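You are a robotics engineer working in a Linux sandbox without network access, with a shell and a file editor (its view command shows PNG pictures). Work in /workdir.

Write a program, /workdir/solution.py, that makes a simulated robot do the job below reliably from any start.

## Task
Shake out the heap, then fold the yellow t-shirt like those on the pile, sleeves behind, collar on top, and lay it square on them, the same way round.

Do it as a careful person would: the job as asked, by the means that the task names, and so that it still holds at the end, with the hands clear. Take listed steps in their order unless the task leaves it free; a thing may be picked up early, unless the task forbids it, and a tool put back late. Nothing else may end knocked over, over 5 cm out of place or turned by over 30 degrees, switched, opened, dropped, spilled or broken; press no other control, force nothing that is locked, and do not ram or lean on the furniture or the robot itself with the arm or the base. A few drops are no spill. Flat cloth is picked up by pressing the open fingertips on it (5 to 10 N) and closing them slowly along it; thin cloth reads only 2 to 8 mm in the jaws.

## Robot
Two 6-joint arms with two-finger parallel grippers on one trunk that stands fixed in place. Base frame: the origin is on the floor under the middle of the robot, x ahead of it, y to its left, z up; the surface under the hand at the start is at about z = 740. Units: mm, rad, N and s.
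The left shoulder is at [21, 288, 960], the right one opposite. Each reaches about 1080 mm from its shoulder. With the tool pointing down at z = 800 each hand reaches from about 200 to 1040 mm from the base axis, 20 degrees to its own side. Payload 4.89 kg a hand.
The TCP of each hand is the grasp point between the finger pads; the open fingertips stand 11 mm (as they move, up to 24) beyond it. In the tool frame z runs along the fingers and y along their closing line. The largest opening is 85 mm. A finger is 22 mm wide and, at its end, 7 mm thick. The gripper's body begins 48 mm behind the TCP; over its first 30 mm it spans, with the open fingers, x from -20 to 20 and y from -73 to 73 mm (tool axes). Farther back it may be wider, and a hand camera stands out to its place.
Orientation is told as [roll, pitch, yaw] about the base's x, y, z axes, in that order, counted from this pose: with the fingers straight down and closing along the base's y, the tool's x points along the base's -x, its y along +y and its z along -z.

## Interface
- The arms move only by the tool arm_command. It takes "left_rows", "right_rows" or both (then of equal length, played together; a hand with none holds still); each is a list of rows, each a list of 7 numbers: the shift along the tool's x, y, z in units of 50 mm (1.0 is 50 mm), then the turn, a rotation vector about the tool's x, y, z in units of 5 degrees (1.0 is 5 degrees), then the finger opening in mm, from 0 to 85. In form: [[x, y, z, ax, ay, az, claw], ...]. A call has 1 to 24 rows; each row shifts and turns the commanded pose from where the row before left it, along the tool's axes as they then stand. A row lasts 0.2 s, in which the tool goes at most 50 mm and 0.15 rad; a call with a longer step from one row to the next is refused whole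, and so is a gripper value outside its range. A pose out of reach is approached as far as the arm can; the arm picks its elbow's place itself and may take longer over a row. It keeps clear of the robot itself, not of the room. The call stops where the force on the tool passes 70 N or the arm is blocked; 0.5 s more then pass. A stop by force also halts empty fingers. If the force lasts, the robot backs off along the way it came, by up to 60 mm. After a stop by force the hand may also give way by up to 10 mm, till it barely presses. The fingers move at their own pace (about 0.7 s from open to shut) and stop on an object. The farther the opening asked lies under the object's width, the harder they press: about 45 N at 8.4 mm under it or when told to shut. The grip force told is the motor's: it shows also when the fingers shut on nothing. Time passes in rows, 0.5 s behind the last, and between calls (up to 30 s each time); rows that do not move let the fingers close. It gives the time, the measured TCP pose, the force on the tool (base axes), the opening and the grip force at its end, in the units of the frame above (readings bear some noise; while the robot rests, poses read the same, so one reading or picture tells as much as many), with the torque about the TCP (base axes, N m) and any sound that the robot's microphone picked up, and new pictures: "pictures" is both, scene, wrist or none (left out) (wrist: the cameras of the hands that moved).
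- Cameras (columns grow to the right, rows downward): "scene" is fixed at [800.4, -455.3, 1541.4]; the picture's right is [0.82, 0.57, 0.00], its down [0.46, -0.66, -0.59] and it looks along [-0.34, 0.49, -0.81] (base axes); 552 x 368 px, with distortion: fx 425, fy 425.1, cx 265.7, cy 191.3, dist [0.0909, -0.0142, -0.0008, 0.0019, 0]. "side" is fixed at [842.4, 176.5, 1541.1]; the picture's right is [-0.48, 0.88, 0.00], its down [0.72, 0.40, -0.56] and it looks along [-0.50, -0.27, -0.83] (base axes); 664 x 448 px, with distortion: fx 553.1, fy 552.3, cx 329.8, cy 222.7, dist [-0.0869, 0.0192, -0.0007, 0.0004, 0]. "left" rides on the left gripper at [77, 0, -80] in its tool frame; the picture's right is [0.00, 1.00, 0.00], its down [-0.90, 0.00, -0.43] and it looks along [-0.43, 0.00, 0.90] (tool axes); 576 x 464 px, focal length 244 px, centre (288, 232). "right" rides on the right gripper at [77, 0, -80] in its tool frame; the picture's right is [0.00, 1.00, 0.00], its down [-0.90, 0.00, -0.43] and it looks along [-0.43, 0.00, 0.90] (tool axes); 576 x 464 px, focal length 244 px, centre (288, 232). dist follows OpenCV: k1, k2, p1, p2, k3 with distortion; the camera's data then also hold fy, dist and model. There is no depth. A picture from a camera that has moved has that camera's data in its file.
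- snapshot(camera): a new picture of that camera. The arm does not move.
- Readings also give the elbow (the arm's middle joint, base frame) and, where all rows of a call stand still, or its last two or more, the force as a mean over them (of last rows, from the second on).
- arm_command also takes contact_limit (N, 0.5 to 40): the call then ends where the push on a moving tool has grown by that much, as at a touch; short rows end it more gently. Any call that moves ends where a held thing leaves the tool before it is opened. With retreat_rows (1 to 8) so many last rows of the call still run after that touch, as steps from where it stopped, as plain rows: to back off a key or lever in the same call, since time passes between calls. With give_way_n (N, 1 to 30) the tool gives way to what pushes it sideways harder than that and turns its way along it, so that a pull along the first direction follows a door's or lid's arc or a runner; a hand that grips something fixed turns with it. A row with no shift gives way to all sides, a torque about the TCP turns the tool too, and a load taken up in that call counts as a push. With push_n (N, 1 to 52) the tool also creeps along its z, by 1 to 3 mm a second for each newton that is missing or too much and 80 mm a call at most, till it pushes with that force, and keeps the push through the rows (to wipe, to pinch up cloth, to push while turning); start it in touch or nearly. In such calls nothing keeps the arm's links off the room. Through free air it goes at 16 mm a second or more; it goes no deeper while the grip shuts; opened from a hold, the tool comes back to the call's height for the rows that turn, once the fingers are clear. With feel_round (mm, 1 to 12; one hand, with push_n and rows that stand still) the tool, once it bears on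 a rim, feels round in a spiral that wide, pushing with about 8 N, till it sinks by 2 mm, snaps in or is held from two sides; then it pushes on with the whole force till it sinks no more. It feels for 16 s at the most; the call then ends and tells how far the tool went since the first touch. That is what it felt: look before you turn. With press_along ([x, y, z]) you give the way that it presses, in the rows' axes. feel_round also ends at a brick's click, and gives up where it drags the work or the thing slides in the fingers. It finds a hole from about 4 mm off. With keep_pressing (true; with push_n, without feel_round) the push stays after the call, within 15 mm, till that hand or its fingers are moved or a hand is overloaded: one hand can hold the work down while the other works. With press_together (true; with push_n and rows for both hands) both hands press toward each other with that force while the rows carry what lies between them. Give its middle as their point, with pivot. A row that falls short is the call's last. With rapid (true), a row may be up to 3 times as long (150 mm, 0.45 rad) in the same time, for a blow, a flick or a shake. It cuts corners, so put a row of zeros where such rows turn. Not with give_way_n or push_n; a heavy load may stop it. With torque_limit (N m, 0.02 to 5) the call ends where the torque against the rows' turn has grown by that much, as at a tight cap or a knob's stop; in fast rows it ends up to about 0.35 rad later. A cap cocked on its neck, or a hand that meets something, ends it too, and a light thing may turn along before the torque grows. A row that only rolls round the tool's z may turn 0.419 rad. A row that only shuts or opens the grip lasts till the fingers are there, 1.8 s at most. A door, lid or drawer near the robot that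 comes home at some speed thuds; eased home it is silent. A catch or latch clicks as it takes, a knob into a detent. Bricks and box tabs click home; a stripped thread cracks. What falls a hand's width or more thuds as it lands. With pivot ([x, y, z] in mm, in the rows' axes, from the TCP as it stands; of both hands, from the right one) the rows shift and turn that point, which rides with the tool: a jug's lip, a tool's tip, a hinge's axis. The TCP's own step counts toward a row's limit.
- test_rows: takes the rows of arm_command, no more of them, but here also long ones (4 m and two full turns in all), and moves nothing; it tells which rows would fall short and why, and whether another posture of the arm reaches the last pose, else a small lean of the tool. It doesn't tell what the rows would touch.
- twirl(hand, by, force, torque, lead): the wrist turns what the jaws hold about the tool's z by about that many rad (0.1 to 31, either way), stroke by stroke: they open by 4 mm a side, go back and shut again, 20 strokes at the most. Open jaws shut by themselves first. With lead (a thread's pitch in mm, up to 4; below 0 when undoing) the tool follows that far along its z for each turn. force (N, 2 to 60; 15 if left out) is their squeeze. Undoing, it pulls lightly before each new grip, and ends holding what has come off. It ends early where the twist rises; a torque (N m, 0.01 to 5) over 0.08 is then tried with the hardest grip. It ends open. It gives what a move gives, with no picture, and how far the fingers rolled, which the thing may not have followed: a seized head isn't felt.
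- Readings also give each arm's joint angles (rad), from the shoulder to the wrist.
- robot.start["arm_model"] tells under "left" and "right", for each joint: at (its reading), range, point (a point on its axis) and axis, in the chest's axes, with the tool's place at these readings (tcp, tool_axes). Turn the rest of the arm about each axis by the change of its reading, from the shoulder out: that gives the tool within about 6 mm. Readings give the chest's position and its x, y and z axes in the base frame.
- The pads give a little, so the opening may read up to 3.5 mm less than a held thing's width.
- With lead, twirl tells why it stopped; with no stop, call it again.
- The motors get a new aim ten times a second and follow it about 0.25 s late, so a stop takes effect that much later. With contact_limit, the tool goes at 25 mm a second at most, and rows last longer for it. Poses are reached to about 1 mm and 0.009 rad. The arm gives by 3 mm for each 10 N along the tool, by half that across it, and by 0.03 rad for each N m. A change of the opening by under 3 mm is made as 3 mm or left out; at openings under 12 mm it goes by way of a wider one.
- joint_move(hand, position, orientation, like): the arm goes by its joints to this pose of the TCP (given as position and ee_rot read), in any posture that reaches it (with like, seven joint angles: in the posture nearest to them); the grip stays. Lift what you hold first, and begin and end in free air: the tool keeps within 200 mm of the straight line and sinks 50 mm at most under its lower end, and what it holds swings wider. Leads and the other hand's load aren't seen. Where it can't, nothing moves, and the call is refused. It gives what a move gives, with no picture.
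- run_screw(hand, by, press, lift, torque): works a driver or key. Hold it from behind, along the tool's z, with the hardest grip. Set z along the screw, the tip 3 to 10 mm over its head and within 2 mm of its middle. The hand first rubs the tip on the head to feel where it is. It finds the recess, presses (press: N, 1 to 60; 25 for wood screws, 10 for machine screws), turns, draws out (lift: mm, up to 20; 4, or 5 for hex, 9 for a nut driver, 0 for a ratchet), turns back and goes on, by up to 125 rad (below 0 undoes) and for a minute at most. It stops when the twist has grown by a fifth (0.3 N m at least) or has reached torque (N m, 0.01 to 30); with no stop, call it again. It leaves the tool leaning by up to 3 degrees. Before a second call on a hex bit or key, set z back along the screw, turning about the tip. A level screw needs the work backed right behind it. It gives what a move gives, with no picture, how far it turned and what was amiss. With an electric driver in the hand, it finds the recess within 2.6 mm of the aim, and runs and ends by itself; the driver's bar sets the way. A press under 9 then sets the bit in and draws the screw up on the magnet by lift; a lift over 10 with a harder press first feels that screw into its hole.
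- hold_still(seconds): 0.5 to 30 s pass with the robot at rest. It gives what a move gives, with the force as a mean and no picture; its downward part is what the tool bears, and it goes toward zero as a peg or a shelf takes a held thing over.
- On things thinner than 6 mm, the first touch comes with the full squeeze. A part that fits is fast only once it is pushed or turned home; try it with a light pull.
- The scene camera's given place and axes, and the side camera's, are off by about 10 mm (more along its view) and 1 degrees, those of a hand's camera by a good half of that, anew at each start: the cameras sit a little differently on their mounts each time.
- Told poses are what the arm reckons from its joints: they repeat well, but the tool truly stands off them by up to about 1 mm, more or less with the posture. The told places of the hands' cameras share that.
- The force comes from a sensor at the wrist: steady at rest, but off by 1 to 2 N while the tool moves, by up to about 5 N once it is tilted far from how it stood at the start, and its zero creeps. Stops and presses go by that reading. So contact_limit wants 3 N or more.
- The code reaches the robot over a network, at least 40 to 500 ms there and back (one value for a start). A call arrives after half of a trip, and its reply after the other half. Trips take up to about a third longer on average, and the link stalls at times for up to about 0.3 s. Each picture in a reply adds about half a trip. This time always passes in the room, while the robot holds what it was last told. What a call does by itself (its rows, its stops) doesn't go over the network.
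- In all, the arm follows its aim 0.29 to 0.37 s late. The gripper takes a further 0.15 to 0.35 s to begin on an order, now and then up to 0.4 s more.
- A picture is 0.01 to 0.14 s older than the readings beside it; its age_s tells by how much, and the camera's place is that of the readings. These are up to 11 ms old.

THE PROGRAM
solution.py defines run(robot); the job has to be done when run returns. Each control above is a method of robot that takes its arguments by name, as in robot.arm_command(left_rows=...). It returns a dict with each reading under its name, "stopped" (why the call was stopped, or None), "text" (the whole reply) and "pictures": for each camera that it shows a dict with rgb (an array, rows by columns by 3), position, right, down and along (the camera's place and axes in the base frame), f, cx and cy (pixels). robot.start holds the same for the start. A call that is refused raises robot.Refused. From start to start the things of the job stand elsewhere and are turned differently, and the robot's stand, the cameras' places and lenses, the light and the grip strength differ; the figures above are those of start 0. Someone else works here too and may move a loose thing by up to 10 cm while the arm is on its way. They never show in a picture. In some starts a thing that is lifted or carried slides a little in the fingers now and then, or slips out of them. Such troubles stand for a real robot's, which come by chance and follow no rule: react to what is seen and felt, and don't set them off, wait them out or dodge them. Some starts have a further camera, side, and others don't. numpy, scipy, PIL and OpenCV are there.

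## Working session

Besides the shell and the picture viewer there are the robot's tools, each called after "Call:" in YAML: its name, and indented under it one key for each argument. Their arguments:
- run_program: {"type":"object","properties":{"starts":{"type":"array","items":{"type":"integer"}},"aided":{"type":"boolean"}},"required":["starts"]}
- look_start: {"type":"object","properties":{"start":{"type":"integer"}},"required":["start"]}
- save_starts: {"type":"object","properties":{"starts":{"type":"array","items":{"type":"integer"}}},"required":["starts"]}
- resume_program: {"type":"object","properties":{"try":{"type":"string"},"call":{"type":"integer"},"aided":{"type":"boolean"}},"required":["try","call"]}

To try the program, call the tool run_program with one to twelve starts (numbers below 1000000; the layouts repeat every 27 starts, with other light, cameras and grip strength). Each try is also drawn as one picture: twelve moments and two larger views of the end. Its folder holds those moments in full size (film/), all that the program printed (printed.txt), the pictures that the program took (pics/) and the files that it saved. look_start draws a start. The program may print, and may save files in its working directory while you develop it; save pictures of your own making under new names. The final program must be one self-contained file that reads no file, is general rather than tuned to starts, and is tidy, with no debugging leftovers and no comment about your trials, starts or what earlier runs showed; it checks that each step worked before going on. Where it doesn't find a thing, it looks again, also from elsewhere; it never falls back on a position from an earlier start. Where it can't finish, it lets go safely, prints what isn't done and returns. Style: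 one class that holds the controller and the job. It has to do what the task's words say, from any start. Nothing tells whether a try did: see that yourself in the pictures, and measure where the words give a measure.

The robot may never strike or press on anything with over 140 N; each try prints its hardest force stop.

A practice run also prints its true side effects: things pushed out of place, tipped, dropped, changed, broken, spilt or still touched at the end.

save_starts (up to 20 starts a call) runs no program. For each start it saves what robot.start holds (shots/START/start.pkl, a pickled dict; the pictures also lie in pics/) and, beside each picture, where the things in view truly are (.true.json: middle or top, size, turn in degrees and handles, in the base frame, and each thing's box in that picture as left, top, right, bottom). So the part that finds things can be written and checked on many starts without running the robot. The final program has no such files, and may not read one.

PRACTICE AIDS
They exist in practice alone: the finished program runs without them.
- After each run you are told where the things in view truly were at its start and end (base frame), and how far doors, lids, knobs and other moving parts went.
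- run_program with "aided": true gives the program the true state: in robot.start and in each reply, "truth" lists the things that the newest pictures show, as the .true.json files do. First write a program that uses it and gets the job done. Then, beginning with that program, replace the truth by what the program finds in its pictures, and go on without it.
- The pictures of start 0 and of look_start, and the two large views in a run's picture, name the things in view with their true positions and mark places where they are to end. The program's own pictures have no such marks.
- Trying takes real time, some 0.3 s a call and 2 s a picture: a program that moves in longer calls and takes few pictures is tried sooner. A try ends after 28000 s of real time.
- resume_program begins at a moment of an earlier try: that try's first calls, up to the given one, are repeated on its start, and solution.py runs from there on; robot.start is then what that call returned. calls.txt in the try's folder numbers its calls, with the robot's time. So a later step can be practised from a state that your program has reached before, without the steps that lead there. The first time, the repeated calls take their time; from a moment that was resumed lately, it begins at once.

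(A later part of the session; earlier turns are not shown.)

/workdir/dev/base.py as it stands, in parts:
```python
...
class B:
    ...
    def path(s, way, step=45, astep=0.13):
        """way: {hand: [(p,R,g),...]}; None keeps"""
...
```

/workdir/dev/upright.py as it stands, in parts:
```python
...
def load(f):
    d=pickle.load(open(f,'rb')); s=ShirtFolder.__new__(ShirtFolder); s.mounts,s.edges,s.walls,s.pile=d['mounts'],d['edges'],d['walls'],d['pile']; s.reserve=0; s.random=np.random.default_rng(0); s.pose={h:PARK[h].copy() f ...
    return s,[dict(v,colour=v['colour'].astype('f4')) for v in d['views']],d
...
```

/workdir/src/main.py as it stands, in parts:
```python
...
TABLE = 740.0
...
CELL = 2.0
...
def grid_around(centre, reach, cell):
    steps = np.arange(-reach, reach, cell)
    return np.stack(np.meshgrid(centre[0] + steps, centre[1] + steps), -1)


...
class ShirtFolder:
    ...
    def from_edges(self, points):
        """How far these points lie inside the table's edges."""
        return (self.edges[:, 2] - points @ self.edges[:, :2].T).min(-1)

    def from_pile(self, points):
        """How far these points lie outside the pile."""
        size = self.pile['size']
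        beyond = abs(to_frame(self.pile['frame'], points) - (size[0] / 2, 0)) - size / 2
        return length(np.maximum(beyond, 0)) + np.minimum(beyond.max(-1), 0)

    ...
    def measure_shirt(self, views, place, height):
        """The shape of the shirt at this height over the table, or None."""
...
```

```bash
cd /workdir; sed -n 900,1415p src/main.py
```

```text
            use = (normals @ direction(angle) > 0.94) & allowed
            counts = np.histogram(points[use] @ direction(angle), np.arange(40, 1600, 5),
                                  weights=weights[use])[0]
            return np.convolve(counts, np.ones(3), 'same')

        quarters = np.arange(4) * np.pi / 2
        angles = quarters + max(np.radians(np.arange(0, 90, 0.5)),
                                key=lambda a: sum(votes(a + q).max() for q in quarters))
        outward, distance = direction(angles), np.full(4, 1600.0)
        for k in (0, 1, 2, 3) * 2:
            between = (points @ outward[[k - 1, k - 3]].T < distance[[k - 1, k - 3]]).all(1)
            count = votes(angles[k], between)
            distance[k] = 42.5 + 5 * count.argmax() if count.max() > 120 else 1600
        self.edges = np.c_[outward, distance + outward @ inside]
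        shoulders = np.array([BASE[hand][:2] for hand in HANDS])
        self.walls = self.edges[self.edges[:, 2] > (outward @ shoulders.T).max(1) + 260]

    def survey(self, views):
        """Find the table and, roughly, the pile and the heap. Gives the pile's place or None."""
        self.calibrate(views)
        grid = grid_around((700, 0), 1100, 5.0)
        layers = self.from_above(views, grid, TABLE)
        hue, strength = self.hue_and_strength(np.nanmedian(layers, 0))

        def densest(mask):
            share = cv2.blur(mask.astype(np.float32), (36, 36))
            return grid.reshape(-1, 2)[share.argmax()] if share.max() > 0.12 else None

        pile = densest((abs(hue - BLUE) < 30) & (strength > 0.2))
        if pile is not None:
            self.find_table(grid, layers, pile)
            self.shirt_place = densest((strength > 0.28) & (self.from_edges(grid) > 10)
                                       & (length(grid - pile) > 230))
        return pile

    def look_around(self):
        """Look over the room with both hands until the pile and the heap are found."""
        views = [self.view(hand, self.robot.start['pictures'][hand]) for hand in HANDS]
        middle = (self.pose['left'][1] + self.pose['right'][1]) / 2
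        for shift in (0, -200, 200):
            across = dict(left=min(middle + shift + 220, 450), right=middle + shift - 220)
            across['right'] = min(across['right'], across['left'] - 400)
            for x, z, yaw, lean in ((520, 1156, 0, 0), (560, 1156, 0.87, 0.26),
                                    (560, 1156, -0.87, 0.26), (590, 1000, 0, -0.35)):
                self.travel({hand: np.r_[x, across[hand], z, yaw, lean * direction(yaw), 85]
                             for hand in HANDS})
                self.robot.hold_still(seconds=0.5)
                views += [self.picture(hand) for hand in HANDS]
            pile = self.survey(views)
            if pile is not None and self.shirt_place is not None and self.find_pile(pile):
                return
        raise RuntimeError('the heap and the pile were not both found')

    def look_at(self, place):
        """Two views of this place from above, taken from opposite sides."""
        options = []
        for hand in HANDS:
            away = place - BASE[hand][:2]
            for far in (770, 660, 550):
                spot = BASE[hand][:2] + direction(heading(away)) * np.clip(length(away), 430, far)
                track = np.array([np.r_[spot - 60 * direction(yaw), TABLE + 370, yaw, 0, 0, 85, 0.3]
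                                  for yaw in heading(away) + np.array([-1, 1]) * np.pi / 2])
                cost, plan = self.arrange([track], 1, (hand,))
                options.append((cost + length(spot - place) / 50 + length(away) / 1000, plan))
        plan = min(options, key=lambda option: option[0])[1]
        if plan is None:
            raise RuntimeError('there is no room to look from')
        (hand, poses), = plan.items()
        views = []
        for pose in sorted(poses, key=lambda pose: abs(pose[3] - self.pose[hand][3])):
            self.travel({hand: pose})
            self.state = self.robot.hold_still(seconds=0.5)
            self.read_poses()
            views.append(self.picture(hand))
        return views

    def coloured(self, views, grid, heights, least):
        """Where all views see coloured cloth at all these heights, and the colours at the last."""
        mask = np.ones(grid.shape[:2], bool)
        for height in heights:
            layers = self.from_above(views, grid, height)
            for layer in layers:
                strong = (self.hue_and_strength(layer)[1] > least).astype(np.uint8)
                strong = cv2.morphologyEx(strong, cv2.MORPH_CLOSE, PALE_BAND)
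                mask &= (strong > 0) | np.isnan(layer[..., 0])
        colour = np.nanmean(layers, 0)
        return mask & ~np.isnan(colour[..., 0]), colour

    @staticmethod
    def blob(mask, telling):
        """The piece of the mask that has most of the telling cells, with its holes filled."""
        mask = ndimage.binary_opening(ndimage.binary_closing(mask, iterations=2), iterations=1)
        pieces = ndimage.label(mask)[0]
        counts = np.bincount(pieces[telling & mask], minlength=2)
        return ndimage.binary_fill_holes(pieces == counts.argmax()) if counts.max() > 300 else None

    def find_pile(self, place, beside=None):
        for _ in range(3):
            pile = self.measure_pile(self.look_at(place), place, beside)
            if pile is None:
                return False
            middle = to_world(pile['frame'], (pile['size'][0] / 2, 0))
            if length(middle - place) < 110:
                self.pile = pile
                pile['grips'] = self.stacking_grips()
                return True
            place = middle
        return False

    def measure_pile(self, views, place, beside):
        """The pile's height, size and frame, leaving out a shape that lies beside it."""
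        grid = grid_around(place, 300, CELL)
        on_table = self.from_edges(grid) > 0
        if beside:
            on_table &= self.depth(beside, grid.reshape(-1, 2)).reshape(on_table.shape) < -12

        def footprint(top):
            mask, colour = self.coloured(views, grid, (TABLE + 6, top), 0.13)
            hue, strength = self.hue_and_strength(colour)
            return self.blob(mask & on_table, abs(hue - BLUE) < 25), hue

        mask = footprint(TABLE + 30)[0]
        if mask is None:
            return None

        def mismatch(height):
            layers = self.from_above(views, grid[mask][None, ::5], height)
            tints = layers / layers.sum(-1, keepdims=True)
            return np.nanmean(abs(tints[0] - tints[1]))

        top = min(np.arange(TABLE + 10, TABLE + 130, 2), key=mismatch)
        mask, hue = footprint(top - 6)
        if mask is None:
            return None
        middle, sides, angle = cv2.minAreaRect(grid[mask].astype(np.float32))
        angle = np.radians(angle) + (np.pi / 2 if sides[1] > sides[0] else 0)
        plain = grid[mask & (abs(hue - BLUE) < 15)].mean(0) - middle
        angle += np.pi * (plain @ direction(angle) < 0)
        cells = turned(grid[mask], -angle)
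        low, high = np.percentile(cells, 0.3, axis=0) - 4, np.percentile(cells, 99.7, axis=0) + 4
        frame = np.r_[turned((low[0], (low[1] + high[1]) / 2), angle), angle]
        return dict(frame=frame, size=high - low, top=top)

    def measure_shirt(self, views, place, height):
        """The shape of the shirt at this height over the table, or None."""
        grid = grid_around(place, 440, CELL)
        mask, colour = self.coloured(views, grid, (TABLE + height,), 0.21)
        hue, _ = self.hue_and_strength(colour)
        yellow = abs(hue - YELLOW) < 12
        mask &= (self.from_edges(grid) > 6) | yellow
        if TABLE + height < self.pile['top']:
            mask &= self.from_pile(grid) > 18
        mask = self.blob(mask, yellow)
        if mask is None:
            return None
        depth = ndimage.distance_transform_edt(mask) - ndimage.distance_transform_edt(~mask)
        return dict(cells=grid[mask], printed=(abs(hue - YELLOW) > 22)[mask], origin=grid[0, 0],
                    depth=ndimage.gaussian_filter(depth, 1) * CELL, colour=colour)

    def find_shirt(self, height=3):
        """Look where the shirt should be and, failing that, all round there."""
        places = [self.shirt_place] + [self.shirt_place + 330 * direction(angle)
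                                       for angle in np.arange(6) * np.pi / 3]
        for place in places:
            for _ in range(3 * int(self.from_edges(place) > -50)):
                shape = self.measure_shirt(self.look_at(place), place, height)
                if shape is None:
                    break
                self.shirt_place = (shape['cells'].min(0) + shape['cells'].max(0)) / 2
                if length(self.shirt_place - place) < 90:
                    return shape
                place = self.shirt_place
        raise RuntimeError('the shirt is not to be seen')

    @staticmethod
    def depth(shape, points):
        """How far these points lie inside the shape."""
        cells = (points - shape['origin']) / CELL
        return ndimage.map_coordinates(shape['depth'], cells.T[::-1], order=1, mode='nearest')

    def fit(self, shape, edges, frame):
        """Move the frame until these edges lie on the outline: (frame, each point's miss)."""
        points, unit = dotted(edges, 10), np.array([1, 1, 1 / 150])
        result = least_squares(
            lambda x: self.depth(shape, to_world(frame + x * unit, points)), np.full(3, 0.5),
            loss='soft_l1', f_scale=3, diff_step=None, max_nfev=40)
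        return frame + result.x * unit, abs(result.fun)

    @staticmethod
    def corners(shape):
        hull = cv2.convexHull(shape['cells'].astype(np.float32))
        return cv2.approxPolyDP(hull, 9, True)[:, 0].astype(float)

    @staticmethod
    def print_share(shape, frame, along, half_width):
        a, u = to_frame(frame, shape['cells']).T
        inside = (a > along[0]) & (a < along[1]) & (abs(u) < half_width)
        return shape['printed'][inside].mean() if inside.any() else 1.0

    def find_hem(self, shape):
        """The frame of a plain, straight edge as wide as the shirt with square corners, or None."""
        best = (6.5, None)
        for a, b in itertools.permutations(self.corners(shape), 2):
            frame = np.r_[(a + b) / 2, heading(b - a) + np.pi / 2]
            if abs(length(b - a) - 2 * HALF_WIDTH) > 50:
                continue
            if to_frame(frame, shape['cells'])[:, 0].min() < -30:
                continue
            frame, misses = self.fit(shape, HEM_EDGES, frame)
            if misses.mean() < best[0] and self.print_share(shape, frame, (5, 50), 140) < 0.05:
                best = (misses.mean(), frame)
        return best[1]

    @staticmethod
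    def farthest(cells, way, among):
        """The middle of the cells, among these, that lie farthest that way."""
        cells = cells[among]
        if not len(cells):
            raise RuntimeError('the shirt is not shaped as expected')
        reach = cells @ (np.array(way) / length(np.array(way)))
        return cells[reach > reach.max() - 3].mean(0)

    def cuffs(self, shape, frame):
        cells = to_frame(frame, shape['cells'])
        return np.array([self.farthest(cells, (0.3, side), cells[:, 0] > 0.55 * cells[:, 0].max())
                         for side in (1, -1)])

    # ------------------------------------------------------------------ the job

    def shake_and_lay(self, lay, stretch):
        """Lift the shirt, draw it taut, shake it and lay it out."""
        plan, hands = lay['plan'], tuple(lay['plan'])
        if not self.pinch(plan):
            return False
        self.glide({hand: plan[hand][2:5 if stretch else 7] for hand in hands})
        if stretch and all(self.holds(hand) for hand in hands):
            plan = self.draw_taut(lay)
        if stretch:
            self.glide({hand: plan[hand][5:7] for hand in hands})
        self.glide({hand: plan[hand][[7, 7, 6, 6] * SHAKES] for hand in hands}, 140, 0.42,
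                   rapid=True)
        self.state = self.robot.hold_still(seconds=SETTLE)
        self.shirt_place = to_world(lay['frame'], (190, 0))
        return self.set_down({hand: plan[hand][8:] for hand in hands}, 40)

    def draw_taut(self, lay):
        """Move the hands apart until the cloth pulls, and give the plan for that width."""
        hands, tracks = tuple(lay['plan']), np.array(list(lay['plan'].values()))
        middles = tracks[..., :2].mean(0)

        def spread(width):
            wide = tracks.copy()
            away = tracks[..., :2] - middles
            wide[:, 4:, :2] = (middles + away / length(away)[..., None] * width / 2)[:, 4:]
            wide = np.dstack([wide, lay['tracks'][..., 7]])
            wide[..., 4:6] = lay['tracks'][..., 4:6]
            return self.arrange(wide, 1, hands)[1]

        start = length(tracks[0, 4, :2] - tracks[1, 4, :2])
        for width in CUFF_SPAN - np.array([0, 25, 50]):
            plan = spread(width) if width > start else None
            if plan:
                self.glide({hand: plan[hand][4:5] for hand in hands}, 6, 0.02, contact_limit=3)
                break
        width = length(self.pose['left'][:2] - self.pose['right'][:2])
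        for slack in (8, 30, 60):
            plan = spread(width - slack)
            if plan:
                return plan
        raise RuntimeError('there is no room to lay the shirt out')

    def lies_face_up(self, shape, frame):
        return self.print_share(shape, frame, (110, 160), 70) > 0.4

    def hang_by_hem(self, shape, frame):
        cells = to_frame(frame, shape['cells'])
        grips = []
        for side in (1, -1):
            across = self.farthest(cells, (0, side), cells[:, 0] < 20)[1] - side * HEM_HOLD
            edge = self.farthest(cells, (-1, 0), abs(cells[:, 1] - across) < 10)[0]
            grips.append(np.r_[to_world(frame, (edge + HEM_INSET, across)), frame[2], 0, JAW])
        lay = self.plan_lay(np.array(grips), [self.lies_face_up(shape, frame)], True, True)
        if lay is None:
            lay = self.plan_lay(np.array(grips), [False, True], True, False) or lay
        return lay is not None and self.shake_and_lay(lay, False) is not None

    def hang_by(self, shape, points, flips):
        """Shake the shirt out by these points of its outline, if they are in reach."""
        inward = heading(shape['cells'].mean(0) - np.array(points))
        grips = np.c_[points + CORNER_INSET * direction(inward), inward,
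                      np.tile((0, JAW), (len(points), 1))]
        lay = self.plan_lay(grips, flips, False, False)
        return lay is not None and self.shake_and_lay(lay, len(points) == 2) is not None

    def hang_by_cuffs(self, shape, frame):
        return self.hang_by(shape, to_world(frame, self.cuffs(shape, frame)[::-1]),
                            [self.lies_face_up(shape, frame)])

    def hang_by_corners(self, shape, fresh):
        """Shake the shirt out by the best pair of corners in reach, or else by one corner."""
        for points in self.corner_pairs(shape, fresh)[:6] + list(self.corners(shape)[:, None]):
            if self.hang_by(shape, points, [False, True][:len(points)]):
                return
        raise RuntimeError('the shirt is out of reach')

    def corner_pairs(self, shape, fresh):
        """Pairs of corners: the farthest apart for a fresh heap, later on neighbouring ones."""
        pairs = [np.array(pair) for pair in itertools.combinations(self.corners(shape), 2)]
        spans = np.array([length(a - b) for a, b in pairs])
        middle = shape['cells'].mean(0)
        merit = np.array([length(pair - middle).sum() for pair in pairs]) + spans
        if not fresh:
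            merit += self.random.uniform(0, 80, len(pairs)) - 3 * np.maximum(0, spans - 360)
            merit -= [250 * shape['printed'][cdist(pair, shape['cells']).min(0) < 35].mean()
                      for pair in pairs]
        return [pairs[k] for k in np.argsort(-merit) if spans[k] > 130]

    def body_lies_flat(self, shape, frame):
        frame, misses = self.fit(shape, BODY_EDGES, frame)
        cells = to_frame(frame, shape['cells'])
        top = self.farthest(cells, (1, 0), abs(cells[:, 1]) < 90)
        return (misses.mean() < 5 and top[0] > LENGTH - 22 and shape['printed'].mean() < 0.02)

    def shake_out(self, fresh):
        """Shake the shirt out until it lies flat on its front: (shape, frame)."""
        done = []
        for _ in range(MAX_LAYS):
            shape = self.find_shirt()
            frame = self.find_hem(shape)
            if frame is not None and self.body_lies_flat(shape, frame):
                frame = self.fit(shape, BODY_EDGES, frame)[0]
                cuffs = self.cuffs(shape, frame)
                if self.folding_cost(frame) < np.inf and abs(cuffs[:, 1]).min() > HALF_WIDTH + 18:
                    return shape, frame
            ways = [self.hang_by_hem, self.hang_by_cuffs] if frame is not None else []
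            if ways and (done[-3:] == [ways[0]] * 3
                         or self.lies_face_up(shape, frame) and ways[1] not in done[-1:]):
                ways.reverse()
            done.append(next((way for way in ways if way(shape, frame)), None))
            if done[-1] is None:
                self.hang_by_corners(shape, fresh and len(done) == 1)
        raise RuntimeError('the shirt would not lie flat')

    def fold(self, plan):
        if plan is None:
            raise RuntimeError('a fold is out of reach')
        if not self.pinch(plan):
            return False
        self.set_down({hand: track[2:] for hand, track in plan.items()})
        return True

    def follow(self, frame, edges, height):
        """Find the shirt near this frame and fit these edges to it: (shape, frame)."""
        self.shirt_place = to_world(frame, (LENGTH / 2, 0))
        shape = self.find_shirt(height)
        return shape, self.fit(shape, [edges], frame)[0]

    def follow_strip(self, frame):
        half = self.pile['size'][1] / 2
        return self.follow(frame, [(370, half), (0, half), (0, -half), (370, -half)], 8)

    def flaps(self, shape, frame, side):
        """Tracks for what still juts out on this side: hem corner and cuff, or else the rest."""
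        cells = to_frame(frame, shape['cells'])
        edge = self.farthest(cells, (0, side), abs(cells[:, 0] - HEM_CORNER[0]) < 10)[1]
        cuff = self.cuffs(shape, frame)[int(side < 0)] - (4, side * CUFF_INSET)
        rest = self.farthest(cells, (0, side), cells[:, 0] > HEM_CORNER[0])
        for points in ([(HEM_CORNER[0], edge), cuff], [rest]):
            tracks = [self.flap_track(point) for point in points
                      if side * point[1] > self.pile['size'][1] / 2 + JUT]
            if tracks:
                return tracks
        return None

    def fold_sides(self, shape, frame):
        """Fold both sides with their sleeves onto the back, which leaves a strip."""
        sides = sorted((1, -1), key=lambda side: self.side_cost(frame, side))
        for side, other in zip(sides, (HALF_WIDTH + 1, self.pile['size'][1] / 2 + 2)):
            edges = [(0, side * 60), (0, -side * other), (220, -side * other)]
            for _ in range(MAX_PINCHES):
                tracks = self.flaps(shape, frame, side)
                if tracks is None:
                    break
                self.fold(self.plan_side(frame, tracks)[1])
                shape, frame = self.follow(frame, edges, 4)
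        half = self.pile['size'][1] / 2
        return shape, self.fit(shape, [[(370, half), (0, half), (0, -half), (370, -half)]], frame)[0]

    def strip_ends(self, shape, frame):
        """Where to hold the strip's shoulders, and the points of the hem that they belong on."""
        cells = to_frame(frame, shape['cells'])
        upper, lower = [
            np.array([self.farthest(cells, (0, side), abs(cells[:, 0] - along) < 8)[1]
                      for side in (1, -1)]) for along in (LENGTH - 55, 25)]
        half = np.clip((upper[0] - upper[1]) / 2 - SHOULDER_HOLD, 64, 84)
        return [np.array([(self.farthest(cells, (way, 0), abs(cells[:, 1] - across) < 6)[0], across)
                          for across in edges.mean() + np.array([half, -half])])
                for way, edges in ((1, upper), (-1, lower))]

    def fold_top(self, shape, frame):
        """Fold the collar end over, which leaves the front on top. Gives the fold's frame."""
        for tries in range(5):
            fold = self.top_fold(*self.strip_ends(shape, frame))
            _, goal, plan = self.plan_slide(frame, fold)
            if plan and tries < 3:
                self.slide(plan)
                frame = goal
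            elif self.fold(self.arrange(self.placed(frame, fold))[1]):
                return self.packet_frame(frame)
            shape, frame = self.follow_strip(frame)
        raise RuntimeError('the shoulders could not be pinched')

    def find_packet(self, frame):
        """The shape, the frame and the size of the folded shirt that lies near this frame."""
        self.shirt_place = to_world(frame, (self.pile['size'][0] / 2, 0))
        shape, half = self.find_shirt(20), self.pile['size'][1] / 2
        frame = self.fit(shape, [[(180, half), (0, half), (0, -half), (180, -half)]], frame)[0]
        low, high = np.percentile(to_frame(frame, shape['cells']), (2, 98), axis=0)
        return shape, frame, (high - low) / 0.96

    def shows_front(self, shape, frame):
        """Whether the print lies next to the fold and the plain collar end beyond it."""
        return (self.print_share(shape, frame, (30, 120), 65) > 0.8
                and self.print_share(shape, frame, (192, 205), 55) < 0.35)

    def pile_middle(self):
        return to_world(self.pile['frame'], (self.pile['size'][0] / 2, 0))

    def look_on_pile(self):
        """The shape of the shirt if it lies on the pile, else None."""
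        place = self.pile_middle()
        shape = self.measure_shirt(self.look_at(place), place, self.pile['top'] - TABLE + 28)
        if shape is None:
            return None
        plain = shape['cells'][~shape['printed']]
        return shape if len(plain) * CELL ** 2 > 4000 else None

    def lies_square_on_pile(self):
        shape = self.look_on_pile()
        if shape is None:
            return False
        size, frame = self.pile['size'], self.pile['frame']
        low, high = np.percentile(to_frame(frame, shape['cells']), (0.3, 99.7), axis=0)
        over = np.array([(0, -size[1] / 2) - low, high - size * (1, 0.5)])
        worst = np.minimum(abs(over).max(0), abs(over.sum(0)))
        return worst.max() < TOLERANCE and self.shows_front(shape, frame)

    def stack(self, frame, strict):
        """Draw the folded shirt up onto the pile."""
        for _ in range(3):
            shape, frame, size = self.find_packet(frame)
            if strict and not (abs(size - self.pile['size']).max() < TOLERANCE
                               and self.shows_front(shape, frame)):
                raise RuntimeError('the shirt is not folded neatly')
            if not self.find_pile(self.pile_middle(), shape):
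                raise RuntimeError('the pile is not to be seen')
            spare = np.clip(self.pile['size'][0] - size[0], -10, 24)
            goal = np.r_[to_world(self.pile['frame'], (spare / 2, 0)), self.pile['frame'][2]]
            plan = self.plan_stacking(frame, goal)[1]
            if plan is None:
                raise RuntimeError('the pile is out of reach')
            (hand, poses), = plan.items()
            self.travel({hand: poses[0]})
            self.glide({hand: poses[1:2]})
            self.glide({hand: poses[2:3]}, 10)
            self.glide({hand: poses[3:4]})
            if self.holds(hand):
                self.glide({hand: poses[4:-len(RETREAT)]}, 30)
                self.glide({hand: poses[-len(RETREAT):][:1]})
                self.glide({hand: poses[1 - len(RETREAT):]}, 30)
                return
            self.glide({hand: poses[2::-1]})
        raise RuntimeError('the folded shirt could not be gripped')

    def clear_pile(self):
        """Take a shirt that lies badly on the pile off it again."""
        for _ in range(3):
            shape = self.look_on_pile()
            if shape is None:
                break
            plain = shape['cells'][~shape['printed']][::7]
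            plain = plain[np.argsort(-(cdist(plain, plain) < 30).sum(1))[:len(plain) // 3:12]]
            for point in plain[:6]:
                grip = np.r_[point, self.pile['frame'][2], self.pile['top'] - TABLE + 25, JAW]
                lay = self.plan_lay(grip[None], [False], False, False)
                if lay:
                    self.shake_and_lay(lay, False)
                    break
        self.find_pile(self.pile_middle())

    def attempt(self, number):
        if self.pile is None:
            self.look_around()
        else:
            self.clear_pile()
        strip = self.fold_sides(*self.shake_out(number == 0))
        self.stack(self.fold_top(*strip), number < MAX_ATTEMPTS - 1)
        done = self.lies_square_on_pile()
        self.travel({})
        if not done:
            raise RuntimeError('the shirt does not lie square on the pile')

    def run(self):
        for number in range(MAX_ATTEMPTS):
            try:
                self.attempt(number)
                return
            except (RuntimeError, self.robot.Refused) as trouble:
                print('Starting over:' if number < MAX_ATTEMPTS - 1 else 'Not done:', trouble)
                self.let_go()


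def run(robot):
    with warnings.catch_warnings():
        warnings.simplefilter('ignore', RuntimeWarning)
        ShirtFolder(robot).run()
```

```bash
cd /workdir; cat dev/wrap.py; cat dev/v13.py; cat tmp/d3.py; cat dev/mock.py; cat dev/mockall.sh
```

```text
# ---- development wrapper
import os, re, time, pickle, traceback
np.set_printoptions(precision=1, suppress=True, linewidth=200)
class Logged:
    def __init__(s, robot):
        s.r = robot; s.start = robot.start; s.Refused = robot.Refused; s.f = open('log.txt', 'w'); s.n = 0; s.t0 = time.time(); s.last = s.blue = s.blue0 = None
    def say(s, *a): print(*a, file=s.f, flush=True)
    def __getattr__(s, name):
        def call(**k):
            t = time.time(); r = getattr(s.r, name)(**k); s.n += 1
            hs = [h for h in HANDS if h + '_rows' in k]
            if hs:
                s.say(f"#{s.n} t={r['time_s']:.0f} real={time.time()-t:.0f} n={len(k[hs[0]+'_rows'])}", *[f"{h[0]} {np.array(r[h+'_position']).round().astype(int).tolist()} g={r[h+'_finger_gap']} F={length(np.array(r[h+'_wrist_force'])):.0f}" for h in hs], *[x for x in k if 'rows' not in x], (r['stopped'] or '')[:110], *[l[:200] for l in r['text'].split('\n') if 'out of reach' in l])
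            for t in r.get('truth', []) or []:
                if 'yellow' in t['name']: s.last = t
                elif 'blue' in t['name']: s.blue = t; s.blue0 = s.blue0 or t
            return r
        return call
    def truth(s):
        t = s.last
        if t: s.say('   T', np.array(t['own_corners'] + [t['neck']]).astype(int).tolist(), 'box', np.array(t['corners'])[:, :2].astype(int).tolist(), t['top_z'], t['lies_open'])
def startno(): return int(re.search(r'start(\d+)', os.getcwd()).group(1))
def traced(name):
    def f(s, *a, **k):
        s.robot.say(f'> {name} (after call {s.robot.n})'); r = getattr(ShirtFolder, name)(s, *a, **k)
        if name == 'plan_lay': s.robot.say('<', a[1:], r and (r['frame'] * (1, 1, 57.3), round(r['cost'], 1)))
        elif name in ('find_hem', 'body_lies_flat', 'sleeves_lie_flat', 'pinch', 'set_down'): s.robot.say('<', name, r)
        return r
    return f
class Dev(ShirtFolder):
    k = 0
    def keep(s, im, tag):
        s.k += 1; im = np.nan_to_num(im).clip(0, 255).astype('u1')[::-1, :, ::-1].copy(); cv2.putText(im, f'{startno()} c{s.robot.n} {tag}', (4, 16), 0, 0.55, (0, 0, 255), 2); cv2.imwrite(f'v{s.k:02d}.jpg', im)
    def look_at(s, place):
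        views = super().look_at(place); s.robot.truth()
        z = TABLE + 4 if s.pile is None or s.from_pile(place) > 0 else s.pile['top'] + 10
        g = grid_around(place, 300, 1.25); L = s.from_above(views, g, z)
        w = np.array([1 / (length(g - s.mounted(v, s.mounts[v['hand']])[0][:2]) + 30) ** 6 for v in views])[..., None] * ~np.isnan(L)
        s.keep(np.nansum(L * w, 0) / w.sum(0), '')
        pickle.dump(dict(place=place, views=[dict(v, colour=v['colour'].astype('f2'), grey=None, clear=None) for v in views], mounts=s.mounts, edges=s.edges, walls=s.walls, pile=s.pile and {k: x for k, x in s.pile.items() if k != 'views'}, truth=s.robot.last), open(f'v{s.k:02d}.pkl', 'wb'))
        return views
    def find_pile(s, *a):
        r = super().find_pile(*a); s.robot.say('pile', r and (s.pile_middle(), np.degrees(s.pile['frame'][2]).round(1), s.pile['size'], s.pile['top']), 'edges', s.edges[:, 2]); return r
    def snap(s, at, cam='scene', r=260, tag=''):
        cams = [c for c in ('side', 'scene') if c in s.robot.start['pictures']]; cam = cams[0]
        p = s.robot.snapshot(camera=cam)['pictures'][cam]; s.k += 1
        v = np.array(at) - p['position']; z = v @ p['along']
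        c = np.array([v @ p['right'] / z * p['f'] + p['cx'], v @ p['down'] / z * p['f'] + p['cy']]); k = 240 / (r * p['f'] / z)
        im = cv2.warpAffine(p['rgb'][..., ::-1], np.array([[k, 0, 240 - k * c[0]], [0, k, 240 - k * c[1]]]), (480, 480), flags=cv2.INTER_CUBIC)
        cv2.putText(im, f'{startno()} c{s.robot.n} {tag}', (4, 16), 0, 0.55, (0, 0, 255), 2); cv2.imwrite(f's{s.k:02d}.jpg', im)
    def slanted(s, grip, st):
        r = super().slanted(grip, st)
        if len(st) > 20: s.tried.append((r[1], grip, st))
        return r
    def plan_stacking(s, *a):
        s.tried = []; r = super().plan_stacking(*a); txt = ''
        for p, g, st in s.tried:
            if r[1] and p is list(r[1].values())[0]:
                c = to_world(st[3:19, :3], (111, 0)); d = turned(np.diff(c, axis=0), -st[4:19, 2]); push = np.maximum(0, d @ (DIAGONAL * (1, g[1])) / length(DIAGONAL)).sum()
                txt = f' {g} lean {length(p[:, 4:6]).min():.1f} far {length(d).sum():.0f} push {push:.0f} spin {np.degrees(np.diff(st[3:19, 2]).sum()):.0f}'
        s.robot.say('SUM stacking', round(r[0], 1), txt); return r
    def find_packet(s, frame):
        sh, f, size = super().find_packet(frame); t = s.robot.last
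        s.robot.say('SUM packet', size, t and to_frame(f, np.array(t['corners'])[:, :2]).round().astype(int).tolist(), t and t['top_z'], s.shows_front(sh, f)); return sh, f, size
    def look_on_pile(s):
        s.seen = super().look_on_pile(); return s.seen
    def lies_square_on_pile(s):
        r = super().lies_square_on_pile(); t, b = s.robot.last, s.robot.blue
        s.robot.say('SUM seen', r, s.seen and (np.percentile(to_frame(s.pile['frame'], s.seen['cells']), (0.3, 99.7), axis=0).T.ravel(), s.pile['size'], s.shows_front(s.seen, s.pile['frame'])))
        if t and b:
            f = np.r_[b['centre'][:2], np.radians(b.get('yaw_deg', b.get('yaw', 0)) + 90)]; f[2] += np.pi * (abs(wrap(f[2] - s.pile['frame'][2])) > 2); f[:2] = to_world(f, (-114.5, 0))
            s.robot.say('SUM end box', to_frame(f, np.array(t['corners'])[:, :2]).round().astype(int).tolist(), 'neck', to_frame(f, np.array(t['neck'][:2])).round(), 'top', t['top_z'], 'open', t['lies_open'], 'blue moved', length(np.array(b['centre']) - s.robot.blue0['centre']).round())
        return r
    def fit(s, shape, edges, frame):
        f, m = super().fit(shape, edges, frame); s.robot.say('   fit', len(edges[0]), f * (1, 1, 57.3), m.mean().round(1), m.max().round(1)); return f, m
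for _n in ('plan_lay', 'find_hem', 'body_lies_flat', 'sleeves_lie_flat', 'pinch', 'set_down', 'shake_and_lay', 'spread_sleeves', 'fold', 'fold_sides', 'fold_top', 'slide', 'let_go', 'clear_pile', 'attempt'):
    if hasattr(ShirtFolder, _n): setattr(Dev, _n, traced(_n))
def variant(cls): return cls
def run(robot):
    warnings.simplefilter('ignore'); r = Logged(robot)
    try: variant(Dev)(r).run()
    except Exception: r.say(traceback.format_exc()); print(traceback.format_exc()[-600:])
    r.say('END real', round(time.time() - r.t0))
STARTS = [432, 434, 437, 452, 459, 444, 445, 464, 441, 450, 453, 436]
def variant(cls):
    global MAX_LAYS
    v2 = startno() in (459, 444, 445, 464); MAX_LAYS = 5
    class V(cls):
        again = False
        def run(s):
            s.robot.say('SUM variant', 'V2' if v2 else 'V0'); super().run()
        def hang_by_cuffs(s, shape, frame): return not v2 and super().hang_by_cuffs(shape, frame)
        def hang_by_hem(s, shape, frame):
            global HEM_INSET
            HEM_INSET = 12 if s.again else -2
            s.again = s.lies_face_up(shape, frame); return super().hang_by_hem(shape, frame)
        def body_lies_flat(s, shape, frame): return super().body_lies_flat(shape, frame) and not s.again
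        def plan_stacking(s, *a):
            r = super().plan_stacking(*a); s.carry = r[1]; return r
        carry = None
        def glide(s, ways, *a, **k):
            if s.carry and len(ways) == 1 and len(list(ways.values())[0]) > 15:
                (h, p), = ways.items(); s.carry = None
                for part in (p[:5], p[5:10], p[10:15], p[15:17], p[17:19], p[19:]):
                    super().glide({h: part}, *a, **k); s.wrist(h); s.snap(part[-1, :3], r=230)
            else: super().glide(ways, *a, **k)
        def wrist(s, h):
            s.k += 1; cv2.imwrite(f'w{s.k:02d}.jpg', s.robot.snapshot(camera=h)['pictures'][h]['rgb'][..., ::-1])
    return V
import sys; sys.path.insert(0,'/workdir/dev')
from upright import *
np.set_printoptions(precision=1,suppress=True,linewidth=200)
for d in sorted(glob.glob('runs/04[01]_*')):
    fs=sorted(glob.glob(d+'/v*.pkl'))
    for f in fs[-2:]:
        s,views,D=load(f)
        if length(D['place']-s.pile_middle())>30: continue
        s.look_at=lambda p: views
        sh=s.measure_shirt(views,D['place'],s.pile['top']-TABLE+28)
        if sh is None: print(f,None); continue
        fr=s.pile['frame']
        print(f,s.lies_square_on_pile(),(~sh['printed']).sum()*4,np.percentile(to_frame(fr,sh['cells']),(0.3,99.7),axis=0).T.ravel(),s.pile['size'],round(s.print_share(sh,fr,(30,120),65),2),round(s.print_share(sh,fr,(192,205),55),2))
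import sys,glob,pickle,time,warnings,traceback; sys.path[:0]=['/workdir/dev','/workdir/src']
warnings.simplefilter('ignore')
from main import *
np.set_printoptions(precision=1,suppress=True,linewidth=200)
class Robot:
    class Refused(Exception): pass
    def __init__(s,n):
        s.start=pickle.load(open(f'/workdir/shots/{n}/start.pkl','rb')); s.t=0; s.n=0
        s.p={h:np.array(s.start[h+'_position']) for h in HANDS}; s.R={h:Rotation.from_euler('xyz',s.start[h+'_ee_rot']).as_matrix()@POINTING_DOWN for h in HANDS}; s.g={h:85 for h in HANDS}
    def reply(s,stopped=None):
        r=dict(stopped=stopped,text='',time_s=s.t,pictures=s.start['pictures'])
        for h in HANDS:
            r[h+'_position']=s.p[h].tolist(); r[h+'_ee_rot']=Rotation.from_matrix(s.R[h]@POINTING_DOWN).as_euler('xyz').tolist(); r[h+'_finger_gap']=max(s.g[h],3); r[h+'_wrist_force']=[0,0,0]
        return r
    def arm_command(s,**k):
        s.n+=1; m=3 if k.get('rapid') else 1; hs=[h for h in HANDS if h+'_rows' in k]; n=len(k[hs[0]+'_rows']); assert 1<=n<=24 and all(len(k[h+'_rows'])==n for h in hs)
        for i in range(n):
            for h in hs:
                r=np.array(k[h+'_rows'][i]); v=np.radians(r[3:6]*5)
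                if length(r[:3])>m or length(v)>0.15*m or not 0<=r[6]<=85: raise s.Refused(f'row {r}')
                s.p[h]=s.p[h]+s.R[h]@r[:3]*50; s.R[h]=s.R[h]@Rotation.from_rotvec(v).as_matrix(); s.g[h]=r[6]
            s.t+=.2
            if 'contact_limit' in k and length(s.p['left']-s.p['right'])>400: return s.reply('changed by as much as was asked')
        s.t+=.7; return s.reply()
    def snapshot(s,camera): return s.reply()
    def hold_still(s,seconds): s.t+=seconds; return s.reply()
def sym(P): P=np.array(P,float); return np.r_[P,P[::-1]*(1,-1)]
FLAT=sym([(0,154),(250,158),(255,180),(330,208),(385,145),(425,52),(436,48)])
class M(ShirtFolder):
    def setup(s,L,up): s.L=L; s.up=up; t=L['tips']; s.f=np.r_[t.mean(0),heading(t[0]-t[1])]; s.poly=np.array([(120,0),(60,60),(-60,60),(-120,0),(-60,-60),(60,-60)],float); s.pr=False; s.log=[]; s.low=99; s.folds=0; s.hist=[]
    def survey(s,views): s.edges=s.L['edges']; s.walls=s.L['walls']; s.shirt_place=s.L['heap']; P=s.L['pile']; return to_world(P['frame'],(110,0))
    def measure_pile(s,v,p,h): return dict(s.L['pile'],top=778,size=np.array([222.,185.]))
    def let_go(s): traceback.print_exc(limit=-4)
    def shows_front(s,*a): return True
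    def lies_square_on_pile(s): return True
    def clear_pile(s): raise SystemError
    def picture(s,h): return None
    def draw(s,path):
        im=np.full((700,700,3),255,'u1'); P=lambda p: np.round(np.c_[350-np.array(p,float).reshape(-1,2)[:,1]/3,600-np.array(p,float).reshape(-1,2)[:,0]/3]).astype('i4')
        E=s.edges; cs=[np.linalg.solve(E[[k,k-1],:2],E[[k,k-1],2]) for k in range(4)]; cv2.polylines(im,[P(cs)],True,(0,0,0))
        for h in HANDS:
            for r in (5,300,900): cv2.circle(im,tuple(P(BASE[h][:2])[0].tolist()),r//3,(200,200,200))
        z=s.pile['size']; cv2.fillPoly(im,[P(to_world(s.pile['frame'],np.array([(0,1),(2,1),(2.3,0),(2,-1),(0,-1)])*z/2))],(255,150,100))
        for i,q in enumerate(s.hist): cv2.polylines(im,[P(q)],True,[(0,0,255),(0,150,0),(255,0,0),(0,150,200),(200,0,200)][i%5],1+(i==len(s.hist)-1))
        if getattr(s,'way',None) is not None: cv2.polylines(im,[P(s.way)],False,(0,0,0),2)
        cv2.putText(im,path,(5,20),0,0.6,(0,0,0),1); cv2.imwrite('/workdir/tmp/'+path+'.png',im)
    def command(s,paths,**k):
        s.low=min(s.low,s.margin(paths,s.pose)); return super().command(paths,**k)
    def measure_shirt(s,v,place,h):
        s.hist.append(to_world(s.f,s.poly)); grid=grid_around(place,440,CELL); m=np.zeros(grid.shape[:2],'u1'); cv2.fillPoly(m,[((to_world(s.f,s.poly)-grid[0,0])/CELL).round().astype('i4')],1); m=m>0
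        d=ndimage.distance_transform_edt(m)-ndimage.distance_transform_edt(~m)
        return dict(cells=grid[m],printed=(length(to_frame(s.f,grid[m])-(235,0))<150)&s.pr,origin=grid[0,0],depth=ndimage.gaussian_filter(d,1)*CELL)
    def plan_lay(s,*a):
        t=time.process_time(); r=super().plan_lay(*a); s.log.append(f"{len(a[0])}{'H' if a[2] else 'c'}{'F' if a[3] else ''} {time.process_time()-t:.0f}s "+(f"{r['cost']:.0f} ({r['frame'][0]:.0f},{r['frame'][1]:.0f},{np.degrees(r['frame'][2]):.0f})" if r else 'NONE')); s.flip=a[1]; s.grips=a[0]; return r
    def shake_and_lay(s,lay,stretch):
        r=super().shake_and_lay(lay,stretch); tr=list(lay['plan'].values())
        if len(tr)==1: s.f=lay['frame']; s.poly=np.array([(0,0),(100,60),(250,50),(330,0),(250,-50),(100,-60)],float); return r
        first_left=to_frame(lay['frame'],tr[0][-3,:2])[1]>0
        if stretch:
            isA=length(s.grips[0,:2]-s.L['tips'][0])<length(s.grips[0,:2]-s.L['tips'][1])
            s.pr=bool(first_left==isA)==s.up if len(s.poly)==6 else s.pr==bool(first_left)
            s.f=np.r_[to_world(lay['frame'],(265,0)),lay['frame'][2]+np.pi]; s.poly=sym([(0,154),(220,158),(250,200),(285,215)])
        else: s.f=lay['frame']; s.poly=FLAT; s.pr=s.pr==bool(first_left)
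        s.f=s.f+s.random.normal(size=3)*(8,8,0.04)
        return r
    def plan_slide(s,*a):
        t=time.process_time(); r=super().plan_slide(*a); s.goal=r[1]
        if r[2] and len(a)==2: s.log.append(f"slide {time.process_time()-t:.0f}s {r[0]:.0f} ({r[1][0]:.0f},{r[1][1]:.0f},{np.degrees(r[1][2]):.0f})")
        return r
    def slide(s,plan): super().slide(plan); s.f=s.goal
    def slanted(s,grip,st):
        r=super().slanted(grip,st)
        if len(st)>20: s.tried.append((r[1],grip,st))
        return r
    def plan_stacking(s,*a):
        s.tried=[]; t=time.process_time(); r=super().plan_stacking(*a); s.way=r[1] and list(r[1].values())[0][:,:2]; txt=''
        for p,g,st in s.tried:
            if r[1] and p is list(r[1].values())[0]:
                c=to_world(st[3:19,:3],(111,0)); d=turned(np.diff(c,axis=0),-st[4:19,2]); push=np.maximum(0,d@(DIAGONAL*(1,g[1]))/length(DIAGONAL)).sum()
                txt=f' {g} lean {length(p[:,4:6]).min():.1f} far {length(d).sum():.0f} push {push:.0f} spin {np.degrees(abs(np.diff(st[3:19,2])).sum()):.0f}'
        s.log.append(f"stack {time.process_time()-t:.0f}s {r[0]:.0f}"+txt); return r
    def fold(s,plan):
        s.log.append(f'f{plan and len(plan)}'); r=super().fold(plan)
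        for tr in plan.values():
            p=to_frame(s.f,tr[0,:2]); sd=np.sign(p[1])
            if abs(p[1])<95: s.poly=np.array([(-40,50),(-25,92),(188,92),(188,-92),(-25,-92),(-40,-50)],float)
            else:
                m=(s.poly[:,1]*sd>92)&((s.poly[:,0]>200)==(p[0]>200)); s.poly=s.poly.copy(); s.poly[m,1]=92*sd
        return r
if __name__=='__main__':
    LS=pickle.load(open('/workdir/dev/layouts.pkl','rb'))
    for n in [int(a) for a in sys.argv[1:]] or LS:
        for up in (True,False):
            r=Robot(n); s=M(r); s.setup(LS[n],up); t=time.time()
            try: s.run()
            except Exception: traceback.print_exc()
            s.draw(f'm{n:02d}{"FT"[up]}'); print(n,up,f'sim {r.t:.0f} low {s.low:.0f}',' | '.join(s.log),flush=True)
#!/bin/bash
cd /workdir; a=(); b=(); i=0; for n in "$@"; do if ((i++%2)); then a+=($n); else b+=($n); fi; done
OMP_NUM_THREADS=1 python3 dev/mock.py "${a[@]}" > tmp/ma.txt 2>&1 & OMP_NUM_THREADS=1 python3 dev/mock.py "${b[@]}" > tmp/mb.txt 2>&1; wait; cat tmp/ma.txt tmp/mb.txt
```

```bash
cd /workdir; cat dev/upright.py | head -40; python3 - <<'E'
import re
s=open('src/main.py').read()
s=s.replace("""        if TABLE + height < self.pile['top']:
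            mask &= self.from_pile(grid) > 18
""","""        apart = self.from_pile(grid)
        mask &= apart > 18 if TABLE + height < self.pile['top'] else apart < 45
""")
s=s.replace("""        plain = shape['cells'][~shape['printed']]
        return shape if len(plain) * CELL ** 2 > 4000 else None
""","""        plain = shape['cells'][~shape['printed']]
        return shape if (self.from_pile(plain) < 0).sum() * CELL ** 2 > 6000 else None
""")
open('src/main.py','w').write(s)
E
sed -i "s/(~sh\['printed'\]).sum()\*4/(s.from_pile(sh['cells'][~sh['printed']])<0).sum()*4/" tmp/d3.py; python3 tmp/d3.py
```

```text
import sys,glob,pickle,warnings; sys.path[:0]=['/workdir/dev','/workdir/src']; warnings.simplefilter('ignore')
from main import *
def load(f):
    d=pickle.load(open(f,'rb')); s=ShirtFolder.__new__(ShirtFolder); s.mounts,s.edges,s.walls,s.pile=d['mounts'],d['edges'],d['walls'],d['pile']; s.reserve=0; s.random=np.random.default_rng(0); s.pose={h:PARK[h].copy() for h in HANDS}
    return s,[dict(v,colour=v['colour'].astype('f4')) for v in d['views']],d
def upright(f,frame,a=(-30,470),u=260,z=745,cell=1.25):
    s,views,d=load(f); A,U=np.meshgrid(np.arange(a[1],a[0],-cell),np.arange(u,-u,-cell),indexing='ij'); g=to_world(frame,np.stack([A,U],-1)); L=s.from_above(views,g,z)
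    w=np.array([1/(length(g-s.mounted(v,s.mounts[v['hand']])[0][:2])+30)**6 for v in views])[...,None]*~np.isnan(L)
    im=np.nan_to_num(np.nansum(L*w,0)/w.sum(0)).clip(0,255).astype('u1')[...,::-1].copy()
    for x in (94.5,-94.5): im[::4,int((u-x)/cell)]=(255,0,0)
    cv2.putText(im,f[5:8]+f[14:17]+f[-8:-4],(4,16),0,0.55,(0,0,255),2); return im
def frames(d):
    "shirt frame after each look, from the log"
    out={};k=0
    import re
    for l in open(d+'/log.txt'):
        if l.startswith('   T') : pass
    return out
runs/040_start405/v09.pkl False 3068 [ 19.1 213.5 -73.7  73. ] [224.2 185.8] 0.78 1.0
runs/040_start405/v10.pkl False 15984 [  17.1  211.8 -133.    82.2] [224.2 185.7] 0.62 1.0
runs/040_start407/v09.pkl False 0 [ 60. 184. 108. 136.] [224. 186.] 1.0 1.0
runs/040_start409/v12.pkl False 3160 [  6.2 193.2 -67.7  79.9] [219.9 187.7] 0.8 1.0
runs/040_start409/v13.pkl True 10184 [ -3.8 218.1 -89.3 115.4] [218.8 186.6] 0.97 0.0
runs/040_start410/v09.pkl False 3108 [ 21.5 198.7 -75.6  79.6] [222.  186.4] 0.79 1.0
runs/040_start410/v10.pkl True 14380 [ -2.6 225.  -95.6 113.8] [221.5 186.6] 0.94 0.0
runs/040_start412/v08.pkl False 3016 [ 13.7 205.8 -74.3  72.2] [222.2 185. ] 0.78 1.0
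runs/040_start412/v09.pkl True 11504 [-10.  229.3 -83.8 113.7] [222.3 185.4] 0.92 0.05
runs/040_start415/v10.pkl False 2784 [ 13.5 195.5 -70.6  78.7] [221.3 187.3] 0.81 1.0
runs/040_start415/v11.pkl True 12980 [  5.8 225.4 -96.3 101.3] [223.  188.1] 0.97 0.0
runs/040_start417/v10.pkl False 2892 [ 21.3 206.7 -76.1  72.6] [223.7 186.9] 0.78 1.0
runs/040_start417/v11.pkl True 13628 [  6.5 227.5 -88.  118.8] [223.4 186.9] 0.95 0.0
runs/040_start418/v08.pkl False 2824 [ 21.3 201.4 -76.7  76.6] [223.1 186. ] 0.81 1.0
runs/040_start418/v09.pkl True 16016 [  -2.3  225.7 -111.7  115.3] [225.  185.9] 0.91 0.0
runs/040_start423/v11.pkl False 0 [ 65. 197.  98. 136.] [222. 186.] 1.0 1.0
runs/040_start423/v12.pkl False 17064 [ -16.8  201.5 -135.9   83.3] [223.6 202.2] 0.63 0.12
runs/040_start424/v10.pkl False 3124 [ 18.3 197.7 -68.9  87.7] [224.5 187.8] 0.81 1.0
runs/040_start424/v11.pkl True 11304 [  8.5 232.2 -89.4 111.8] [224.5 188.7] 0.95 0.0
runs/040_start427/v09.pkl False 2904 [ 12.5 200.8 -71.1  74.3] [223.5 185.3] 0.79 1.0
runs/040_start427/v10.pkl True 10804 [  2.7 224.  -98.   84.7] [223.  185.9] 0.97 0.0
runs/041_start432/v09.pkl False 3084 [ 18.9 213.  -73.4  73. ] [223.8 185.7] 0.78 1.0
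runs/041_start432/v22.pkl False 9796 [ -36.3  236.5 -131.2  114. ] [224.6 186.2] 0.96 0.0
runs/041_start437/v09.pkl False 2932 [ 20.8 198.4 -75.2  78.3] [222.7 187.5] 0.8 1.0
runs/041_start437/v22.pkl True 12496 [ -1.6 216.9 -92.5 108.9] [222.6 187.6] 0.95 0.0
runs/041_start441/v11.pkl False 3100 [ 25.5 203.1 -71.1  89.2] [223.9 186.6] 0.8 1.0
runs/041_start441/v24.pkl True 9796 [ 12.9 253.2 -97.5 109.4] [224.2 186.6] 0.98 0.04
runs/041_start444/v09.pkl False 2940 [ 21.7 204.3 -76.   72.4] [222.2 184.7] 0.78 1.0
runs/041_start444/v22.pkl True 14276 [  6.9 231.7 -94.9 113.2] [221.9 184.3] 0.94 0.0
runs/041_start445/v09.pkl False 3036 [ 21.1 205.9 -78.6  78.5] [226.5 188.2] 0.8 1.0
runs/041_start445/v22.pkl True 12432 [ -3.5 224.2 -87.6 119.6] [224.9 187.7] 0.96 0.0
runs/041_start452/v08.pkl False 2896 [ 10.  190.  -67.1  81. ] [218.5 186.1] 0.82 1.0
runs/041_start452/v21.pkl True 10260 [-12.6 213.7 -92.8 112.2] [217.4 185.2] 0.96 0.0
runs/041_start459/v09.pkl False 2968 [ 18.7 213.2 -73.7  72.1] [223.6 185.1] 0.78 1.0
runs/041_start459/v22.pkl False 13508 [ -36.5  232.8 -131.3  116.2] [224.4 186.4] 0.94 0.0
runs/041_start464/v09.pkl False 2972 [ 21.1 200.7 -75.8  78.8] [224.4 188.4] 0.8 1.0
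runs/041_start464/v22.pkl True 11796 [-11.3 211.6 -93.4 106.8] [224.3 188.4] 0.95 0.0
```

```bash
cd /workdir; cat > tmp/d4.py <<'E'
import sys; sys.path.insert(0,'/workdir/dev')
from upright import *
ims=[]
for f in ['runs/041_start432/v22.pkl','runs/041_start459/v22.pkl','runs/041_start441/v24.pkl','runs/041_start452/v21.pkl']:
    s,views,D=load(f)
    sh=s.measure_shirt(views,D['place'],s.pile['top']-TABLE+28)
    im=np.nan_to_num(sh['colour']).clip(0,255).astype('u1')[...,::-1].copy()
    im[abs(sh['depth'])<1.2]=(0,0,255)
    g=grid_around(D['place'],440,CELL)
    im[abs(s.from_edges(g))<1.2]=(255,0,0); im[abs(s.from_pile(g))<1]=(0,255,0)
    ims.append(cv2.resize(im[100:340,100:340][::-1],None,fx=2,fy=2))
cv2.imwrite('tmp/v.jpg',np.hstack(ims))
E
python3 tmp/d4.py
```

```text
(no output)
```

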